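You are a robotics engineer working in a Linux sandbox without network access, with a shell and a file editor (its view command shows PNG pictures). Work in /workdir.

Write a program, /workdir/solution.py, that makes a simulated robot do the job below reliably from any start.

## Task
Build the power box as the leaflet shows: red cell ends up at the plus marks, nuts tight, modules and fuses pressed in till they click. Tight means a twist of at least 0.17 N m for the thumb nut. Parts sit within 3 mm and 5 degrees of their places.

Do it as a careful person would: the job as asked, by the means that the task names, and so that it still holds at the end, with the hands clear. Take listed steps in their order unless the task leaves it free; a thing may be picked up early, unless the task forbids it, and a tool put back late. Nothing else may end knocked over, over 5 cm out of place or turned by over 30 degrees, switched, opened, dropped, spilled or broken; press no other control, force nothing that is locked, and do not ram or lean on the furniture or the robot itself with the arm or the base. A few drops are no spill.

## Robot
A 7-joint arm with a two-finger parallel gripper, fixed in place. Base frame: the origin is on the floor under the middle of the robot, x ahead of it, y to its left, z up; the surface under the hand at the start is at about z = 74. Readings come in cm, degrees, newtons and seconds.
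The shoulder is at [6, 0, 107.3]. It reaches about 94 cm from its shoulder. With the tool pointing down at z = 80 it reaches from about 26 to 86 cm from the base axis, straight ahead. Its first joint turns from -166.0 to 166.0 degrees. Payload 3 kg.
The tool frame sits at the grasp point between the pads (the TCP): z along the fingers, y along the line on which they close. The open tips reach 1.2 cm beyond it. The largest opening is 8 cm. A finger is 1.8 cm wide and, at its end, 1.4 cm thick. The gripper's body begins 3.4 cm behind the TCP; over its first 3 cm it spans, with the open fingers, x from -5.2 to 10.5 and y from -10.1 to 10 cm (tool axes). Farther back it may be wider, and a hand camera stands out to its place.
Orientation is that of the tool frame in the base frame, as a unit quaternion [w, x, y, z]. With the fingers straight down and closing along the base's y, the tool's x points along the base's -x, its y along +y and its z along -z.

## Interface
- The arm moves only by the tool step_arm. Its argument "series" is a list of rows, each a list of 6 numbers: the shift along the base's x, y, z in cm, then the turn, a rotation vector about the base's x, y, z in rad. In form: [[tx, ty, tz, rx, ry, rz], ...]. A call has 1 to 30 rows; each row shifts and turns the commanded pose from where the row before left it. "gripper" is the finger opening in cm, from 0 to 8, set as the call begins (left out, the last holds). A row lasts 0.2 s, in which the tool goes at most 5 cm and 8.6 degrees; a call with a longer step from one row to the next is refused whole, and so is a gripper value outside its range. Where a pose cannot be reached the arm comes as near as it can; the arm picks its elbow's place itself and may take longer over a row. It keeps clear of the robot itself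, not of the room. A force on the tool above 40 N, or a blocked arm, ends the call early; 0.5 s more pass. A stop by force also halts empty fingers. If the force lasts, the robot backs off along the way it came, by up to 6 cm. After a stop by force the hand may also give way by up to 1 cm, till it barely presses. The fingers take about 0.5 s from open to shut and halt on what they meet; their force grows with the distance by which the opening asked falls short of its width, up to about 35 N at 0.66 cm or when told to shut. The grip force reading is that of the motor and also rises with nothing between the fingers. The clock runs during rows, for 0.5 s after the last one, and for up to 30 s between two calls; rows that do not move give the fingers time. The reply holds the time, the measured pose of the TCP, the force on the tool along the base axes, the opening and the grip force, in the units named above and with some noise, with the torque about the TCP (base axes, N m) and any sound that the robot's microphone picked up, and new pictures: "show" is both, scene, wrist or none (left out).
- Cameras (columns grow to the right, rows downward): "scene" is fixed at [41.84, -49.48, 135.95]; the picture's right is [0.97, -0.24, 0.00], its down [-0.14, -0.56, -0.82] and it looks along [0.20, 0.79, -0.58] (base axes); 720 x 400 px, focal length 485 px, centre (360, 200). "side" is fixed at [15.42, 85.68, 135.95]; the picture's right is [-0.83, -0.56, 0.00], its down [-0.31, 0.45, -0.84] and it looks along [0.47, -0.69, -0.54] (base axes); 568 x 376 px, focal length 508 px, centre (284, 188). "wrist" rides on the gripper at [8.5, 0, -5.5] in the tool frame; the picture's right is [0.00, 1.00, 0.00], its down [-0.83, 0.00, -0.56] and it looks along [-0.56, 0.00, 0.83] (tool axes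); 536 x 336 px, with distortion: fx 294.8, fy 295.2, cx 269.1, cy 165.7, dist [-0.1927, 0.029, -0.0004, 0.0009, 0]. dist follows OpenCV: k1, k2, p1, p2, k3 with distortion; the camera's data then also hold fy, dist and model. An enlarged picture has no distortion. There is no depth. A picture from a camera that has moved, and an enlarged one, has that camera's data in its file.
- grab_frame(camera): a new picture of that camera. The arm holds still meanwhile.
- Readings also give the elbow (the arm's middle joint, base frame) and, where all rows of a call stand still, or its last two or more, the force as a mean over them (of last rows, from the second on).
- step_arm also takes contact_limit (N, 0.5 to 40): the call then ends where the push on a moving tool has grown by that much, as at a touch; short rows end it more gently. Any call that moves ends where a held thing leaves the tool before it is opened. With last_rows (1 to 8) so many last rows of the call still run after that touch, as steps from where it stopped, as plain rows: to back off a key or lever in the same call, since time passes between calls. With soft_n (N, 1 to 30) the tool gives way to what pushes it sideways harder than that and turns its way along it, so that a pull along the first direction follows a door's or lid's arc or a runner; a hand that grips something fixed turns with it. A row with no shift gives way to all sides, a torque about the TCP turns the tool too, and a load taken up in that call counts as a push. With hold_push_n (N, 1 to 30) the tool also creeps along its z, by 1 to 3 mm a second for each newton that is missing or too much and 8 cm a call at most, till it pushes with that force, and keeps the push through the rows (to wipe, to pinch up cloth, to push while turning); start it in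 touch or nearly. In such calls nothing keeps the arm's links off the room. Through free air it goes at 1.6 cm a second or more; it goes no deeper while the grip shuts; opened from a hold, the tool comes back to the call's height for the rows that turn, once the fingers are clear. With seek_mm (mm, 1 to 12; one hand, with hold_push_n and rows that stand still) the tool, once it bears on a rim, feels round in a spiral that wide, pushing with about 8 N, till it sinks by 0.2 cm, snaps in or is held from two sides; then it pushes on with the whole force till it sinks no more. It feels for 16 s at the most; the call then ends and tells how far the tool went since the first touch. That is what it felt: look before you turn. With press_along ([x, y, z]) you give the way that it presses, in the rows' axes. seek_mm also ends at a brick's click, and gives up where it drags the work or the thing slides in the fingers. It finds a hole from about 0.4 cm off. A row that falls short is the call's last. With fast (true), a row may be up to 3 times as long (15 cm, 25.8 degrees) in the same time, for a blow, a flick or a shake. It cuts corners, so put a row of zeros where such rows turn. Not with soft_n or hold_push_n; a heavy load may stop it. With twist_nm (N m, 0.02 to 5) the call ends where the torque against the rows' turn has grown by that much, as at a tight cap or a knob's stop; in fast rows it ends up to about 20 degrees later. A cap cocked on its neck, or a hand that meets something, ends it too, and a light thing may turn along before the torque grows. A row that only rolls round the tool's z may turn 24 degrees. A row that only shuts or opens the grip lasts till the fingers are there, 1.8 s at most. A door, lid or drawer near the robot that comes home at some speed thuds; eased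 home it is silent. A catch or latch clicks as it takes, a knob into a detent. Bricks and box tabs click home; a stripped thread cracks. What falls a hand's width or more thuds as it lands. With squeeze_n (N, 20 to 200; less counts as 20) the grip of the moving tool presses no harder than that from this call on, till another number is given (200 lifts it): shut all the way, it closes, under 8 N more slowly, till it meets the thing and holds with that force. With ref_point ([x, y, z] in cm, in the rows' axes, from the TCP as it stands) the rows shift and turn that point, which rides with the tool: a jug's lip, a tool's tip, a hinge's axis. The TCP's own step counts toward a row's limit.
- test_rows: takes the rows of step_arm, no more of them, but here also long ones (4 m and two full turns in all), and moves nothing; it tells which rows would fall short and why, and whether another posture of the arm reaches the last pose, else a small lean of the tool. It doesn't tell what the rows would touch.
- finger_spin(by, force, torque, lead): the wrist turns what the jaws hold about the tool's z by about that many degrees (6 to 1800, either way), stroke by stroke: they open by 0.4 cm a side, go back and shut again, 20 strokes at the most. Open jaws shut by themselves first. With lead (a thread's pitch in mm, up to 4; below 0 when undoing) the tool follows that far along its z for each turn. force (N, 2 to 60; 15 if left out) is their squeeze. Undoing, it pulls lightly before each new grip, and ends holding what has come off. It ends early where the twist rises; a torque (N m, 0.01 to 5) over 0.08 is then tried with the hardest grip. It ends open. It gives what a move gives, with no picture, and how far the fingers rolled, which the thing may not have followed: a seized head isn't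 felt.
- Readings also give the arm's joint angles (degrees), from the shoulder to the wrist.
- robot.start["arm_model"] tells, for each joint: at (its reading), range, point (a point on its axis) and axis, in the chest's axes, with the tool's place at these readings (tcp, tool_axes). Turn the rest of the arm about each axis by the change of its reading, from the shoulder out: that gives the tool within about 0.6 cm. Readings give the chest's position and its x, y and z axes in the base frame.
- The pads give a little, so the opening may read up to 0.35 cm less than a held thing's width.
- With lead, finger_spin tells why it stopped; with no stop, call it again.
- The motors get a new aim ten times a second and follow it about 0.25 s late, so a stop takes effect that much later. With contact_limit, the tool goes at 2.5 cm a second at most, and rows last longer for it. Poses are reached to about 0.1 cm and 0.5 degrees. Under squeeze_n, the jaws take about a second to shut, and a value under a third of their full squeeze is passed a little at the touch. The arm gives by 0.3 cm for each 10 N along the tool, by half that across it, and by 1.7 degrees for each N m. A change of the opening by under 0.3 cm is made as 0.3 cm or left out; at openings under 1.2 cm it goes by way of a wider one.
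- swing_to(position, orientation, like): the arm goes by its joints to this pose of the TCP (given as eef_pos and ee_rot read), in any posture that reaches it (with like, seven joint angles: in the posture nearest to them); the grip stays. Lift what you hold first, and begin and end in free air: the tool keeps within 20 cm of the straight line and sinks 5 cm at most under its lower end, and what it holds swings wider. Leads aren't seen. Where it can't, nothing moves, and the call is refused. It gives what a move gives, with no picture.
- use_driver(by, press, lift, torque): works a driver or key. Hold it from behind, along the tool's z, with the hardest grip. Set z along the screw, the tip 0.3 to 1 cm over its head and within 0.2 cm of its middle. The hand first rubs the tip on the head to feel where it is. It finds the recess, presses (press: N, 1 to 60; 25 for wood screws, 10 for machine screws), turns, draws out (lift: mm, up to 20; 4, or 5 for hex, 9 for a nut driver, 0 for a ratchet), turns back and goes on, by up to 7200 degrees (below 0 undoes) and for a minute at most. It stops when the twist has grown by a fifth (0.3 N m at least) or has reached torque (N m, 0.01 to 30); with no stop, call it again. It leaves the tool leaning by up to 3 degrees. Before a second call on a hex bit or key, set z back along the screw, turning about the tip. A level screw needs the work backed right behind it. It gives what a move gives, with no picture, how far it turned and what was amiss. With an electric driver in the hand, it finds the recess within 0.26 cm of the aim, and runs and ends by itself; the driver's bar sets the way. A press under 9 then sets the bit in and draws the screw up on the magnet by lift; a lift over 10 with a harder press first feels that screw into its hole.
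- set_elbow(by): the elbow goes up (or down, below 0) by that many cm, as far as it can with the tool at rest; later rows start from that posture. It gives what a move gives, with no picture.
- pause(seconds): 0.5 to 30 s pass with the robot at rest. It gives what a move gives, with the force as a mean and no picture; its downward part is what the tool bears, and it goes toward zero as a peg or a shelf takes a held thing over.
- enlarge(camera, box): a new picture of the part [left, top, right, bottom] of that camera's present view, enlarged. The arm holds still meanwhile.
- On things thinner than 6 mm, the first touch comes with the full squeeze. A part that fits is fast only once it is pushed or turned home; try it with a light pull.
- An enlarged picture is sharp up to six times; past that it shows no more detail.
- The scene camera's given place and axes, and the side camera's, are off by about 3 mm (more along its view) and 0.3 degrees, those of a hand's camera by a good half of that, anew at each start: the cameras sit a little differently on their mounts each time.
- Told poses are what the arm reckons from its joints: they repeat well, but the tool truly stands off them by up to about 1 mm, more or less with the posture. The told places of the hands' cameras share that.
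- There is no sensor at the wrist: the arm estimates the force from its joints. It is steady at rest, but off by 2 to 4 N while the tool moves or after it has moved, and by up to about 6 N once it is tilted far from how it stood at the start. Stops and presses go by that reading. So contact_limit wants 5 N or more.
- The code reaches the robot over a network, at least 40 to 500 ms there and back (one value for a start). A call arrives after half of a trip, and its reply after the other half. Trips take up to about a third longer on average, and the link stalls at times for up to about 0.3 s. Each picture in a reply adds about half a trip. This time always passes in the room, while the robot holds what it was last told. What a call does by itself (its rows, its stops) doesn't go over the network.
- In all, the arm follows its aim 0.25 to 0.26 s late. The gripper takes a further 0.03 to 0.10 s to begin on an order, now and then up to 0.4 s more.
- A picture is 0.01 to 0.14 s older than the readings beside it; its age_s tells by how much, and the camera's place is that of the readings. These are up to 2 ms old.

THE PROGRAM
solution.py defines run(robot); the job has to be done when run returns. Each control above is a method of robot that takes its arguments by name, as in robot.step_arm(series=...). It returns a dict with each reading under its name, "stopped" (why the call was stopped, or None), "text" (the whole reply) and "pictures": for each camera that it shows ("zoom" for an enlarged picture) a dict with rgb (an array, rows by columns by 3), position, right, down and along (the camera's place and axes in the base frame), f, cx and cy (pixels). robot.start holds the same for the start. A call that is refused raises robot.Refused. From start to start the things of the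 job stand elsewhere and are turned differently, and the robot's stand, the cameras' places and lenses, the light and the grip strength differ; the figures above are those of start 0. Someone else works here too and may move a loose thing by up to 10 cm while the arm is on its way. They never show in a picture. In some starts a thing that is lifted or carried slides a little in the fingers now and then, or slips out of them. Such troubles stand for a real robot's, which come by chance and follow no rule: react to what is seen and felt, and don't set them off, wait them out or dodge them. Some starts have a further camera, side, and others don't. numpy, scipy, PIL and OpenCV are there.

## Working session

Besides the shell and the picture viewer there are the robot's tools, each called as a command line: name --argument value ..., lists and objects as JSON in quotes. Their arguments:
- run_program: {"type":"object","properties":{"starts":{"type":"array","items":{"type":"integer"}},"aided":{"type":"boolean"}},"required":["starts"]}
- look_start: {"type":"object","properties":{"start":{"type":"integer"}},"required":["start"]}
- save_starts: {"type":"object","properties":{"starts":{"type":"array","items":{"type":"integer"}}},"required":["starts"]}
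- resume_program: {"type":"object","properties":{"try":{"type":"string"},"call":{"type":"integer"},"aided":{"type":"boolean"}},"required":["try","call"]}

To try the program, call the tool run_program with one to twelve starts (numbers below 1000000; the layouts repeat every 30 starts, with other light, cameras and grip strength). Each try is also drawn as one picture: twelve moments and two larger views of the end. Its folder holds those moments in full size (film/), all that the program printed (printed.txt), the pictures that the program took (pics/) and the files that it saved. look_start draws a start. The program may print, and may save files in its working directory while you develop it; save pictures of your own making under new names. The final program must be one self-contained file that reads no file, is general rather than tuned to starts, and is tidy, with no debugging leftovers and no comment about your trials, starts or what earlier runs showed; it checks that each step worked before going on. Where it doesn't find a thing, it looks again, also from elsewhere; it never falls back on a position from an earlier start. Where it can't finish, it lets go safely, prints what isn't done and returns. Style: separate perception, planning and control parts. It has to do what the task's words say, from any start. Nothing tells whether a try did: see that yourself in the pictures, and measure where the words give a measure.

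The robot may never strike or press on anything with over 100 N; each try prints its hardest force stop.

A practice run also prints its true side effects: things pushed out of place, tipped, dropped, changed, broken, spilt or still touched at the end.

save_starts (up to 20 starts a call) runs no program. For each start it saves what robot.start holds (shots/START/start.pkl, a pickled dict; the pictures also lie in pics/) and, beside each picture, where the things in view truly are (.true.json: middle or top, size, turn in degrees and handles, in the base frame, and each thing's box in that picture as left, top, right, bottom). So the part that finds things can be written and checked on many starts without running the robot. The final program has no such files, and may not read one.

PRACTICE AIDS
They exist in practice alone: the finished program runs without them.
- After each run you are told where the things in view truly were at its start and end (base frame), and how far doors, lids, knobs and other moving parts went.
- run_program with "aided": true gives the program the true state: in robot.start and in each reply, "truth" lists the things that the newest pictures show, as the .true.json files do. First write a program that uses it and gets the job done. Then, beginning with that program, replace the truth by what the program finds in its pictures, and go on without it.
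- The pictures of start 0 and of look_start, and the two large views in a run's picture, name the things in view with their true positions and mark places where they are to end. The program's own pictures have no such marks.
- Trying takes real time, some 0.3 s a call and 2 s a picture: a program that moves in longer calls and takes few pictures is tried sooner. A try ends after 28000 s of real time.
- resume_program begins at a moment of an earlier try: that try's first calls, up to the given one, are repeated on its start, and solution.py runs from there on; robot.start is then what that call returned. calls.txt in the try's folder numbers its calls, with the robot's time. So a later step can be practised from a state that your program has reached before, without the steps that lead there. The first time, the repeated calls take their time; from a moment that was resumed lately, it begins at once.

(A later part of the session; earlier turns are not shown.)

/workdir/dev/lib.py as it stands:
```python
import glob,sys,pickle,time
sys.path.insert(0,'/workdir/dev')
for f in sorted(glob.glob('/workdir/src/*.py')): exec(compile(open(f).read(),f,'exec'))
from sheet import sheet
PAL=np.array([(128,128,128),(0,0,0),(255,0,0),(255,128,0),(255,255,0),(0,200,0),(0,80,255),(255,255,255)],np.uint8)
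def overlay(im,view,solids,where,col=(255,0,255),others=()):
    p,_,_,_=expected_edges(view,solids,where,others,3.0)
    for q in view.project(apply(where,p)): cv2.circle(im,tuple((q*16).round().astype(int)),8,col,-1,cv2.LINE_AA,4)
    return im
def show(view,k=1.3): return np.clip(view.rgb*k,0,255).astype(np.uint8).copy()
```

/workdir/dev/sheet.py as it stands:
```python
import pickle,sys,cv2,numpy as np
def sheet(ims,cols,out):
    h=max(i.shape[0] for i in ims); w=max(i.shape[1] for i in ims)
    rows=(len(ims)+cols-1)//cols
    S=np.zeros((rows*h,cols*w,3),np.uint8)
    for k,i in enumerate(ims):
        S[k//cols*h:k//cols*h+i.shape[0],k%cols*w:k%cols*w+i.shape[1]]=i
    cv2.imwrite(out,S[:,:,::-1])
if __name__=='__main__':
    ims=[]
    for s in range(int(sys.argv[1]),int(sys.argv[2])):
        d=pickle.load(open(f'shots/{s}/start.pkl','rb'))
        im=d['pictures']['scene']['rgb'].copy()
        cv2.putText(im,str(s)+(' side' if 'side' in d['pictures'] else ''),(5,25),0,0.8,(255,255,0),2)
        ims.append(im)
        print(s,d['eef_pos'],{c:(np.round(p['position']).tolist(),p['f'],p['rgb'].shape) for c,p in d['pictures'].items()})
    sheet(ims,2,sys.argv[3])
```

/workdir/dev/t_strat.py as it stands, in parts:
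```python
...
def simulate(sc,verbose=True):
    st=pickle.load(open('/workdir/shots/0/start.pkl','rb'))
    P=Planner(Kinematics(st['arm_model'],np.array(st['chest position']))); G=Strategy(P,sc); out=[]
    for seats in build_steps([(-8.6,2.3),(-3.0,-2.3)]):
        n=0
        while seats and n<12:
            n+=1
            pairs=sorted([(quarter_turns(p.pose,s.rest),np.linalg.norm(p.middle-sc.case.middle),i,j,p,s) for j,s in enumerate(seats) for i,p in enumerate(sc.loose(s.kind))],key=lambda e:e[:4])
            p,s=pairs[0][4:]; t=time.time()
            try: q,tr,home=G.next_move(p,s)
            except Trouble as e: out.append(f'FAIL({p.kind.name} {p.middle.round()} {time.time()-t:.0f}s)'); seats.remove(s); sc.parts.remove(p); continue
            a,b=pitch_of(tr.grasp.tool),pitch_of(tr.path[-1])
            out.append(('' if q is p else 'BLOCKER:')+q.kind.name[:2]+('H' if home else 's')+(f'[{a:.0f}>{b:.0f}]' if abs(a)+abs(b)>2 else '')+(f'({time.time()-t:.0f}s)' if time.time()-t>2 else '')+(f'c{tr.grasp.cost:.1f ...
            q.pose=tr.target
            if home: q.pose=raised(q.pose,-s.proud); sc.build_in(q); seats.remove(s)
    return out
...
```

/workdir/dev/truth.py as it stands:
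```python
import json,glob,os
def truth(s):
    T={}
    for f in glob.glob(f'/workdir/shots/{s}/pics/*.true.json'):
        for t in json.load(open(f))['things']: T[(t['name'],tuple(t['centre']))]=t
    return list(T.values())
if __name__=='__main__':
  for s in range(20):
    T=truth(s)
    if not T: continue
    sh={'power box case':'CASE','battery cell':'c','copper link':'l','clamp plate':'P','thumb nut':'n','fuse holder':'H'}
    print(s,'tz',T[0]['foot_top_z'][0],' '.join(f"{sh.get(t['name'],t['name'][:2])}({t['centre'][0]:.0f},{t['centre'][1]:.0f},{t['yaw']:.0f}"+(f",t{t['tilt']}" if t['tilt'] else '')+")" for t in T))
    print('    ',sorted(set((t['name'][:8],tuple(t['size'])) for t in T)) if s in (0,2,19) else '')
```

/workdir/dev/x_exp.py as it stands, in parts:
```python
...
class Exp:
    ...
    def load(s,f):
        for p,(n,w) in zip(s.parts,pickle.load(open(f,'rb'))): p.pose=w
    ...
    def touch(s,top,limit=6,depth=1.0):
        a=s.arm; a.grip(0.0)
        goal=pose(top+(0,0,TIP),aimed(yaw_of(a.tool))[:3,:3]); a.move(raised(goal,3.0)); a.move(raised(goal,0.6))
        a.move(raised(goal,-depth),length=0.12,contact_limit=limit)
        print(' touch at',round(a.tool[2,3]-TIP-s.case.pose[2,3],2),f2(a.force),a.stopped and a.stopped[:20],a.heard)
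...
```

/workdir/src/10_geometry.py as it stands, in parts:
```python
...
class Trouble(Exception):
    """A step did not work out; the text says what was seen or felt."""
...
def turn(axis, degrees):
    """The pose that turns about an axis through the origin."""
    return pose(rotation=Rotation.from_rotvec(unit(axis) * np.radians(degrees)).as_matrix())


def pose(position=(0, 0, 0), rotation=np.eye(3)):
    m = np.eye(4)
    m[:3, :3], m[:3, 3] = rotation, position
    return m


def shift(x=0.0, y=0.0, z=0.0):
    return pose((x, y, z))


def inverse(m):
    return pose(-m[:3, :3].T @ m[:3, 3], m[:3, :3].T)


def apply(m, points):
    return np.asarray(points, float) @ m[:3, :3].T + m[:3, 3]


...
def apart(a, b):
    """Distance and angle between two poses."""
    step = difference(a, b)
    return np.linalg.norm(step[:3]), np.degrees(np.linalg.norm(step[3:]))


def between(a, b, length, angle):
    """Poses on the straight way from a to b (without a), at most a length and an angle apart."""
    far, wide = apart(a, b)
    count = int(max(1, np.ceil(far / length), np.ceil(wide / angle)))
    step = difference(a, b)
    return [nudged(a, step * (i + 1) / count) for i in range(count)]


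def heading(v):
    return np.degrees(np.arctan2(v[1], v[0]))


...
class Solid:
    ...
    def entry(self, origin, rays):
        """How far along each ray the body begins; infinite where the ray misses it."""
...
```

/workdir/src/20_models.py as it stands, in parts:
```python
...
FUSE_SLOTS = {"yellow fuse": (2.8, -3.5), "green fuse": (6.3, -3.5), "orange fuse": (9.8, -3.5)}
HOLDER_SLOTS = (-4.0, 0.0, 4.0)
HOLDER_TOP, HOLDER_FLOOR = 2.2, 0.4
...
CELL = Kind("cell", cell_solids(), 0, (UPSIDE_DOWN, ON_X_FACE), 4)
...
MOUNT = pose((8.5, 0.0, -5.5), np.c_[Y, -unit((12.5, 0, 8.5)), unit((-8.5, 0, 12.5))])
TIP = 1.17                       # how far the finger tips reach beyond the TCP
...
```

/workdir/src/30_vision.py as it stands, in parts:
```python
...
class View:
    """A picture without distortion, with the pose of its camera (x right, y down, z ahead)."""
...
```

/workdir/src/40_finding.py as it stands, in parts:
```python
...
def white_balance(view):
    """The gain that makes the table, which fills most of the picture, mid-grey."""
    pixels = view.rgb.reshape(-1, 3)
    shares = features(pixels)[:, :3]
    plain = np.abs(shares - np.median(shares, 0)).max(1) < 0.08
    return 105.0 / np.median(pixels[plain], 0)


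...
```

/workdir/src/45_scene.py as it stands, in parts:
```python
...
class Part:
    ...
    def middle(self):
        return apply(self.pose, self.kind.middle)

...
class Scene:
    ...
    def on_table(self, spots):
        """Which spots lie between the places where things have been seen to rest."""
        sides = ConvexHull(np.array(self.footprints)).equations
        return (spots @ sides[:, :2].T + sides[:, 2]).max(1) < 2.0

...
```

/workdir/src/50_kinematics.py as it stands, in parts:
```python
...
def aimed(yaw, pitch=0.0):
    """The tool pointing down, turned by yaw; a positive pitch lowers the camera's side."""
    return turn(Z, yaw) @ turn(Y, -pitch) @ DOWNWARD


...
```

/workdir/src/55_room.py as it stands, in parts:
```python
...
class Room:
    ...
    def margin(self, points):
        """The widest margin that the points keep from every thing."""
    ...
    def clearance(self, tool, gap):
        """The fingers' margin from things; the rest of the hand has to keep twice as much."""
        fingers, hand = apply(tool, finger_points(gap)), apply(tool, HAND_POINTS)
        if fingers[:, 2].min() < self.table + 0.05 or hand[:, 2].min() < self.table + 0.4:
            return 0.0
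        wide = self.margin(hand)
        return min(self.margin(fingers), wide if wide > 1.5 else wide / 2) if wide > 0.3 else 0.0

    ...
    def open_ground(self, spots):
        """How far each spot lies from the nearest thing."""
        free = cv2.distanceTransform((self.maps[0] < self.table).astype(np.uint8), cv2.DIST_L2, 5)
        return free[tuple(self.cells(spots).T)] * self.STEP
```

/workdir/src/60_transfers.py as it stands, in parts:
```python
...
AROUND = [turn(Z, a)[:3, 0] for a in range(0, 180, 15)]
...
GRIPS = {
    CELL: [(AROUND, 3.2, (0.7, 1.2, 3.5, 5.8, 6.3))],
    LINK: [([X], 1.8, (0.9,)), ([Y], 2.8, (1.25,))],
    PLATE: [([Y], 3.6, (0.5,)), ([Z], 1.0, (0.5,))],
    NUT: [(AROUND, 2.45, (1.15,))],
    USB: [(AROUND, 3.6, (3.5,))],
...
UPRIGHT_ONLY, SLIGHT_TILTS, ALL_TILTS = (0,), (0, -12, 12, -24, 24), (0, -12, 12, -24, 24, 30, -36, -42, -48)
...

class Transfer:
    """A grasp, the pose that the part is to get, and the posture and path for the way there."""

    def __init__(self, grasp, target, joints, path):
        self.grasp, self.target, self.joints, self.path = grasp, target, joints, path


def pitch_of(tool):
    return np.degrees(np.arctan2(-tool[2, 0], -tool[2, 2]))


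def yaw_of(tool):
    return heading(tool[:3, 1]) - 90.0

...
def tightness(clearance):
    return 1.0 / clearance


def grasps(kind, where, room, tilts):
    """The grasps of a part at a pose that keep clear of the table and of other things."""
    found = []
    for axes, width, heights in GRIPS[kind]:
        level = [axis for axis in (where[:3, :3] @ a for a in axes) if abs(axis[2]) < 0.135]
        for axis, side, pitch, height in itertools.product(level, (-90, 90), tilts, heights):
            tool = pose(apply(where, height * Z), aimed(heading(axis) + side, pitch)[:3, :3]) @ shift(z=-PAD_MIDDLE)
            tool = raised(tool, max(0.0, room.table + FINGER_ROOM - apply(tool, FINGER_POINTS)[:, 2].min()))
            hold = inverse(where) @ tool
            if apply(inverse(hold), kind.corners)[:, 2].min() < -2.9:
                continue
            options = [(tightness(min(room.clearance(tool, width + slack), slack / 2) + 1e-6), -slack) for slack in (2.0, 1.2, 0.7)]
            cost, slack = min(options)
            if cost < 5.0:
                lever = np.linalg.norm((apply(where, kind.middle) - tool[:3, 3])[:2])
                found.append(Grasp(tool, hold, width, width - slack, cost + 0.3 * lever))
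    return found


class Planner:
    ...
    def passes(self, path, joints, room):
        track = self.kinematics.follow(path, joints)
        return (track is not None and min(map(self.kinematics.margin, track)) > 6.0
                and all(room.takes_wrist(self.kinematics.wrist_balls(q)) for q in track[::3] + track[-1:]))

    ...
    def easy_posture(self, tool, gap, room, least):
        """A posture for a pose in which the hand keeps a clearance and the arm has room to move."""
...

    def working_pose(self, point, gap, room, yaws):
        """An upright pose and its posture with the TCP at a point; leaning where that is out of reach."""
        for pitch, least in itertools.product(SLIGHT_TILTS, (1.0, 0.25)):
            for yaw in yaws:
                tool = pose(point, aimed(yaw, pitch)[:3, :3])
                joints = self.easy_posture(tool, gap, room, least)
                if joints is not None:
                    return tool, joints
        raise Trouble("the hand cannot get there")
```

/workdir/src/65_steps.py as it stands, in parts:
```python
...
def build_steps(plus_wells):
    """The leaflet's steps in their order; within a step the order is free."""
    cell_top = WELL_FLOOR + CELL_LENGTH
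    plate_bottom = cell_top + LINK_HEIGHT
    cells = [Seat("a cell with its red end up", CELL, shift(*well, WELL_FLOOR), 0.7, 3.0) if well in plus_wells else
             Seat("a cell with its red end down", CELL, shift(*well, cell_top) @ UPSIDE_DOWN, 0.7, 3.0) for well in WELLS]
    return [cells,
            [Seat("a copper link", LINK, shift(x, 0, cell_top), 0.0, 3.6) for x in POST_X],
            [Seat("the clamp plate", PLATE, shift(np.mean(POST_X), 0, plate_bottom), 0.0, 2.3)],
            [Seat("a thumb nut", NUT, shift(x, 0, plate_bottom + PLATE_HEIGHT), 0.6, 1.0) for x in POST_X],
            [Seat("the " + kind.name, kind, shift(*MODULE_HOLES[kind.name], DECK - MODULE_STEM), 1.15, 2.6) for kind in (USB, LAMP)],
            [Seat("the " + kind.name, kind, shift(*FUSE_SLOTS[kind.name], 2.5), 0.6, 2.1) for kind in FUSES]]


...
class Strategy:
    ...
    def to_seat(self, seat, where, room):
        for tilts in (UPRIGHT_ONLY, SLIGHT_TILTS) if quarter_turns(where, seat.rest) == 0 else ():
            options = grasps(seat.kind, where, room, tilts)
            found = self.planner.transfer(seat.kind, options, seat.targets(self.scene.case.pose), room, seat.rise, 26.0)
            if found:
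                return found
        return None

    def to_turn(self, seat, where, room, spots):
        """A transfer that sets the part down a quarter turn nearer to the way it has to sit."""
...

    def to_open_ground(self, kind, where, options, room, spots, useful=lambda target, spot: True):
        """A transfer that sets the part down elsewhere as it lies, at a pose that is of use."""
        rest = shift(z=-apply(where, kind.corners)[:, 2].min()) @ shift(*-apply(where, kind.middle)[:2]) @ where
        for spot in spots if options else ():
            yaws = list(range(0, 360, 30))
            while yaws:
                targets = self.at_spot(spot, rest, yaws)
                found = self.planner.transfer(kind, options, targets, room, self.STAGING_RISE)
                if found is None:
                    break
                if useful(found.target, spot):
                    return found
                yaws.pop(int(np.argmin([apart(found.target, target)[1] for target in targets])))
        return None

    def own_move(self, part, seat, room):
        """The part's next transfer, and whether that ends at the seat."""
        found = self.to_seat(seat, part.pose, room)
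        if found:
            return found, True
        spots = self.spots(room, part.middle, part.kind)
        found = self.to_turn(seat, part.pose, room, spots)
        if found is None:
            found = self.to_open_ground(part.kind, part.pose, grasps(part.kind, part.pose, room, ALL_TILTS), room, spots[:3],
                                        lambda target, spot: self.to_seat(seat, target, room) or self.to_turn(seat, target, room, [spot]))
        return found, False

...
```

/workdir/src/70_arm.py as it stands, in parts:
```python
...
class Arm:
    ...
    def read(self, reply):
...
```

View /workdir/view/s.png

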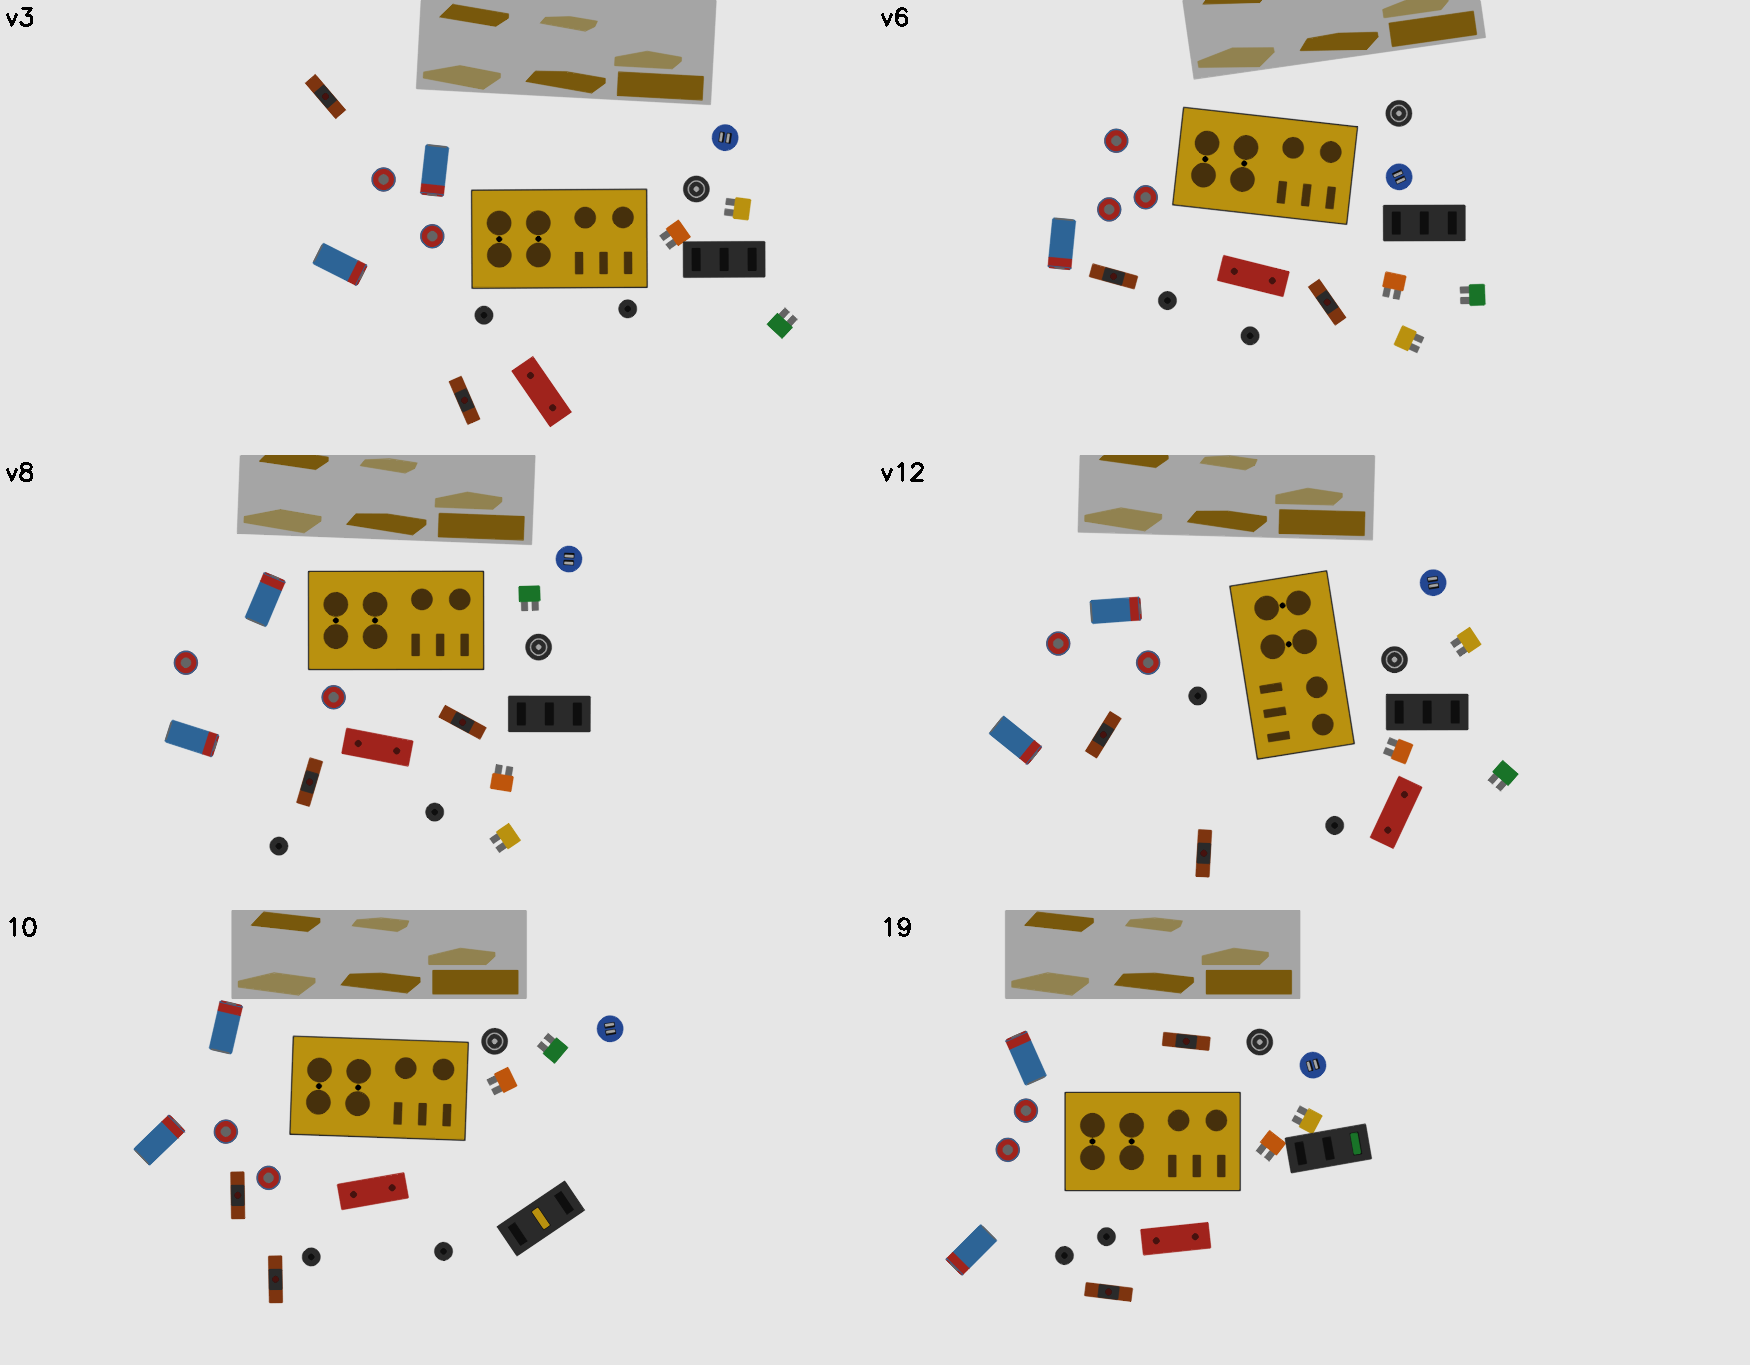

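```bash
cd /workdir && python3 - <<'E'
exec(open('/workdir/dev/lib.py').read())
for S in range(20):
    s=pickle.load(open(f'shots/{S}/start.pkl','rb')); p=s['pictures']['wrist']
    w,x,y,z=s['ee_rot']; T=pose(s['eef_pos'],Rotation.from_quat([x,y,z,w]).as_matrix())
    C=pose(p['position'],Rotation.from_matrix(np.c_[p['right'],p['down'],p['along']]).as_matrix())
    print(S,np.round(apart(inverse(T)@C,MOUNT),2),p['f'],p['cx'],p['cy'],p['rgb'].shape,np.round(p['dist'][:2],3),s['eef_pos'],s['chest position'],np.round(white_balance(View(p,8)),2))
E
```

```text
0 [0.03 0.09] 294.8 269.1 165.7 (336, 536, 3) [-0.193  0.029] [39.85, 10.03, 106.36] [-0.0, 0.0, 107.3] [0.83 0.85 0.93]
1 [0.02 0.13] 294.8 269.1 165.7 (336, 536, 3) [-0.193  0.029] [45.12, -3.65, 100.27] [-0.01, -0.01, 107.3] [0.83 0.83 0.92]
2 [0.01 0.06] 294.8 269.1 165.7 (336, 536, 3) [-0.193  0.029] [34.2, 44.33, 106.65] [0.01, -0.0, 107.29] [0.92 0.88 0.9 ]
3 [0.02 0.09] 294.8 269.1 165.7 (336, 536, 3) [-0.193  0.029] [39.68, -13.2, 100.75] [0.01, 0.01, 107.3] [0.96 0.96 1.  ]
4 [0.04 0.18] 294.8 269.1 165.7 (336, 536, 3) [-0.193  0.029] [41.19, 24.42, 99.28] [0.01, 0.0, 107.31] [0.78 0.75 0.73]
5 [0.03 0.04] 294.8 269.1 165.7 (336, 536, 3) [-0.193  0.029] [48.52, -1.53, 99.26] [0.02, -0.01, 107.3] [0.78 0.79 0.83]
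6 [0.02 0.1 ] 294.8 269.1 165.7 (336, 536, 3) [-0.193  0.029] [34.73, 33.88, 106.54] [-0.0, -0.01, 107.3] [0.76 0.75 0.73]
7 [0.04 0.09] 294.8 269.1 165.7 (336, 536, 3) [-0.193  0.029] [17.21, 34.35, 106.2] [0.0, -0.0, 107.3] [0.86 0.85 0.91]
8 [0.04 0.13] 294.8 269.1 165.7 (336, 536, 3) [-0.193  0.029] [55.73, 2.74, 109.52] [-0.01, -0.01, 107.29] [0.83 0.85 0.91]
9 [0.01 0.09] 294.8 269.1 165.7 (336, 536, 3) [-0.193  0.029] [41.86, 24.5, 104.79] [0.0, 0.0, 107.3] [0.72 0.72 0.73]
10 [0.01 0.15] 294.8 269.1 165.7 (336, 536, 3) [-0.193  0.029] [47.06, -9.61, 105.77] [0.01, -0.0, 107.3] [0.71 0.8  0.9 ]
11 [0.02 0.1 ] 294.8 269.1 165.7 (336, 536, 3) [-0.193  0.029] [52.99, 4.72, 103.33] [0.0, 0.01, 107.29] [0.84 0.81 0.81]
12 [0.02 0.11] 294.8 269.1 165.7 (336, 536, 3) [-0.193  0.029] [51.27, 22.52, 99.77] [0.01, -0.0, 107.28] [1.22 1.22 1.3 ]
13 [0.02 0.13] 294.8 269.1 165.7 (336, 536, 3) [-0.193  0.029] [53.53, -11.75, 108.01] [-0.0, 0.0, 107.28] [0.89 0.85 0.88]
14 [0.03 0.08] 294.8 269.1 165.7 (336, 536, 3) [-0.193  0.029] [47.73, 28.25, 105.88] [0.02, 0.0, 107.3] [0.79 0.77 0.8 ]
15 [0.05 0.05] 294.8 269.1 165.7 (336, 536, 3) [-0.193  0.029] [32.89, 35.59, 108.52] [-0.0, -0.01, 107.31] [0.65 0.64 0.65]
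16 [0.02 0.06] 294.8 269.1 165.7 (336, 536, 3) [-0.193  0.029] [29.98, 39.74, 109.72] [-0.0, -0.0, 107.3] [0.89 0.89 0.91]
17 [0.05 0.1 ] 294.8 269.1 165.7 (336, 536, 3) [-0.193  0.029] [49.24, -11.31, 103.14] [0.01, -0.03, 107.29] [0.7  0.69 0.72]
18 [0.02 0.15] 294.8 269.1 165.7 (336, 536, 3) [-0.193  0.029] [39.09, 3.49, 106.82] [0.01, 0.01, 107.3] [0.85 0.9  0.94]
19 [0.05 0.06] 294.8 269.1 165.7 (336, 536, 3) [-0.193  0.029] [37.8, -7.95, 105.98] [-0.0, 0.02, 107.3] [0.66 0.66 0.68]
```

```bash
cd /workdir && python3 - <<'E'
s=open('src/60_transfers.py').read()
s=s.replace("CELL: [(AROUND, 3.2, (0.7, 1.2, 3.5, 5.8, 6.3))],","CELL: [(AROUND, 3.2, (0.7, 1.2, 3.5, 5.8, 6.3)), ([Z], 7.0, (3.5,))],")
s=s.replace("options = [(tightness(min(room.clearance(tool, width + slack), slack / 2) + 1e-6), -slack) for slack in (2.0, 1.2, 0.7)]",
"""options = [(tightness(min(room.clearance(tool, width + slack), slack / 2) + 1e-6), -slack)
                       for slack in (2.0, 1.2, 0.8) if width + slack <= 8.0]""")
s=s.replace('''class Transfer:
    """A grasp, the pose that the part is to get, and the posture and path for the way there."""

    def __init__(self, grasp, target, joints, path):
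        self.grasp, self.target, self.joints, self.path = grasp, target, joints, path
''','''class Transfer:
    """A grasp, the pose that the part is to get, and the posture and path for the way there."""

    def __init__(self, grasp, target, joints, path):
        self.grasp, self.target, self.joints, self.path = grasp, target, joints, path


class Drag:
    """The pose and posture in which the shut finger tips touch a part's top, and the step to slide it by."""

    def __init__(self, tool, joints, step):
        self.tool, self.joints, self.step = tool, joints, step
''')
a=s.index("    def working_pose(")
s=s[:a]+'''    def touch(self, top, room, step=np.zeros(3)):
        """A way to set the shut finger tips on a point and slide them by a step; upright where that is in reach."""
        yaws = sorted(range(-120, 121, 15), key=abs)
        for tilts, least in itertools.product((SLIGHT_TILTS[:1], SLIGHT_TILTS[1:]), (1.0, 0.5, 0.25)):
            for pitch, yaw in itertools.product(tilts, yaws):
                tool = pose(top, aimed(heading(top) + 45.0 + yaw, pitch)[:3, :3]) @ shift(z=-TIP)
                way = between(tool, shift(*step) @ tool, 1.0, 7.0)
                if all(room.clearance(p, 0.0) >= least for p in way):
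                    joints = self.easy_posture(tool, 0.0, room, least)
                    if joints is not None and self.passes(way, joints, room):
                        return Drag(tool, joints, step)
        return None
'''
open('src/60_transfers.py','w').write(s)

s=open('src/65_steps.py').read()
s=s.replace("0.7, 3.0) if well","0.7, 3.2) if well").replace("0.7, 3.0) for well","0.7, 3.2) for well").replace("0.0, 3.6)","0.0, 4.0)").replace("0.0, 2.3)","0.0, 2.7)").replace("0.6, 1.0)","0.6, 1.2)").replace("1.15, 2.6)","1.15, 2.8)").replace("0.6, 2.1)","0.6, 2.3)")
a=s.index("    def own_move(")
s=s[:a]+'''    def by_hand(self, seat, where, room):
        """A part's next transfer, and whether that ends at the seat."""
        found = self.to_seat(seat, where, room)
        if found:
            return found, True
        spots = self.spots(room, where[:3, 3], seat.kind)
        found = self.to_turn(seat, where, room, spots)
        if found is None:
            found = self.to_open_ground(seat.kind, where, room, spots[:3],
                                        lambda target, spot: self.to_seat(seat, target, room) or self.to_turn(seat, target, room, [spot]))
        return found, False

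    def drag_clear(self, part, seat, room):
        """A slide over the table that brings a low part to where it can be picked up, or at least into the open."""
        top = np.r_[part.middle[:2], apply(part.pose, part.kind.corners)[:, 2].max()]
        if top[2] > self.scene.table + 3.3:
            return None
        body = part.middle + (apply(part.pose, part.kind.points) - part.middle) * (0.9, 0.9, 1.0)
        ways = [part.pose[:3, 2], -part.pose[:3, 2]] if part.kind is CELL else [turn(Z, a)[:3, 0] for a in range(0, 360, 15)]
        steps = []
        for way in ways:
            for length in np.arange(1.0, 12.5):
                end = (top + length * way)[None, :2]
                if room.margin(body + length * way + 0.6 * Z) < min(0.25 * (length - 1), 0.5) + 0.01 or not self.scene.on_table(end)[0]:
                    break
                if length % 3 == 0:
                    steps.append((0.25 * length + 0.1 * np.linalg.norm(end) - min(room.open_ground(end)[0], 11.0), length * way))
        drags = []
        for _, step in sorted(steps, key=lambda entry: entry[0])[:12]:
            drag = self.planner.touch(top, room, step)
            if drag and self.by_hand(seat, shift(*step) @ part.pose, room)[0]:
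                return drag
            drags += [drag] if drag else []
        return drags[0] if drags else None

    def next_move(self, part, seat):
        """The part to move now, its transfer or drag, and whether that ends at the seat."""
        found, home = self.by_hand(seat, part.pose, self.room(part))
        if found:
            return part, found, home
        others = [p for p in self.scene.parts if p is not part and p.seat is None and p.kind in GRIPS]
        for other in sorted(others, key=lambda p: np.linalg.norm(p.middle - part.middle))[:3]:
            if self.by_hand(seat, part.pose, self.room(part, other))[0]:
                room = self.room(other)
                spots = [s for s in self.spots(room, other.middle, other.kind) if np.linalg.norm(s - part.middle[:2]) > 14.0]
                found = self.to_open_ground(other.kind, other.pose, room, spots)
                if found:
                    return other, found, False
        found = self.drag_clear(part, seat, self.room(part))
        if found is None:
            raise Trouble(f"the hand cannot get at the {part.kind.name}")
        return part, found, False
'''
s=s.replace('''    def to_open_ground(self, kind, where, options, room, spots, useful=lambda target, spot: True):
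        """A transfer that sets the part down elsewhere as it lies, at a pose that is of use."""
''','''    def to_open_ground(self, kind, where, room, spots, useful=lambda target, spot: True):
        """A transfer that sets the part down elsewhere as it lies, at a pose that is of use."""
        options = grasps(kind, where, room, ALL_TILTS)
''')
open('src/65_steps.py','w').write(s)
s=open('dev/t_strat.py').read()
s=s.replace("            a,b=pitch_of(tr.grasp","            if isinstance(tr,Drag): out.append(f'DRAG({q.kind.name[:2]} {tr.step.round()[:2]} p{pitch_of(tr.tool):.0f} {time.time()-t:.0f}s)'); q.pose=shift(*tr.step)@q.pose; continue\n            a,b=pitch_of(tr.grasp")
open('dev/t_strat.py','w').write(s)
E
(python3 dev/t_strat.py v3,v6,v8,v12 > /tmp/o1 2>&1 &  python3 dev/t_strat.py 10,19,4,5 > /tmp/o2 2>&1; wait); cat /tmp/o1 /tmp/o2
```

```text
v3 ceH ceH ces ces[-36>54]c4.7 ceH ces[30>-60] ceH coH coH[12>12] clH thH thH laH uss[12>12] usH DRAG(or [ 6. -2.] p-0 1s) ors[-12>-12] ors[30>-60] orH yes yes[30>-60]c4.4 yeH[24>24] grs[30>-60] grH 5
v6 ceH ceH ceH ces[30>-60] ceH coH coH DRAG(cl [ -6. -10.] p-0 1s) clH thH thH usH laH ors ors[-48>42]c4.5 orH yes[-48>42] yeH[12>12] grs[-48>42] grH 4
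v8 ceH ceH DRAG(ce [-8.  4.] p-0 2s) ces ces[30>-60]c4.0 ceH ces[30>-60] ceH coH coH clHc4.0 thH thH laH uss[12>12] usH DRAG(gr [-3. -5.] p-0 2s) grs[12>12] grs[30>-60] grH ors ors[30>-60] orH yes[30>-60] yeH[12>12] 8
v12 ceH ceH ces[30>-60] ceH ces[30>-60] ceH coH coH clH thH thH laH usH DRAG(or [-9.  0.] p-0 1s) yes yes[30>-60] yeH[12>12] ors[30>-60] orH grs[-48>42]c4.5 grH 4
10 ceH ceH ces[12>12]c4.7 ces[-36>54] ceH ces[30>-60] ceH coH coH DRAG(cl [-3.  0.] p-0 1s) clHc4.0 thH thH laH uss[-12>-12] usH yeH[12>12]c4.0 ors[30>-60] orH grs[30>-60] grH 5
19 ceH ceH ces[-24>-24](3s) ces[30>-60]c4.7 ceH ces[-48>42] ceH coHc4.0 coH DRAG(cl [-5. -3.] p-0 1s) clH thH thH laH usH grHc4.0 DRAG(or [12.  0.] p-0 1s) ors ors[30>-60] orH DRAG(ye [6. 2.] p-0 1s) yes yes[30>-60] yeH[12>12] 8
4 ceH ceH ces[-12>-12] ces[-24>-24]c4.0 ces[30>-60] ceH ces[-48>42] ceH coHc4.0 coH clH thH thH laH usH ors[24>24] ors[30>-60] orH yes[30>-60] yeH[12>12] grs[-48>42] grH 4
5 ceH ces[-42>-42](4s) ceH cesc2.7 ces[30>-60]c2.7 ceH ces[-48>42] ceH coH coH clH thH thH laH usH yeH[12>12]c4.0 ors[-12>-12] ors[30>-60]c4.4 orH grs[-48>42] grH 8
```

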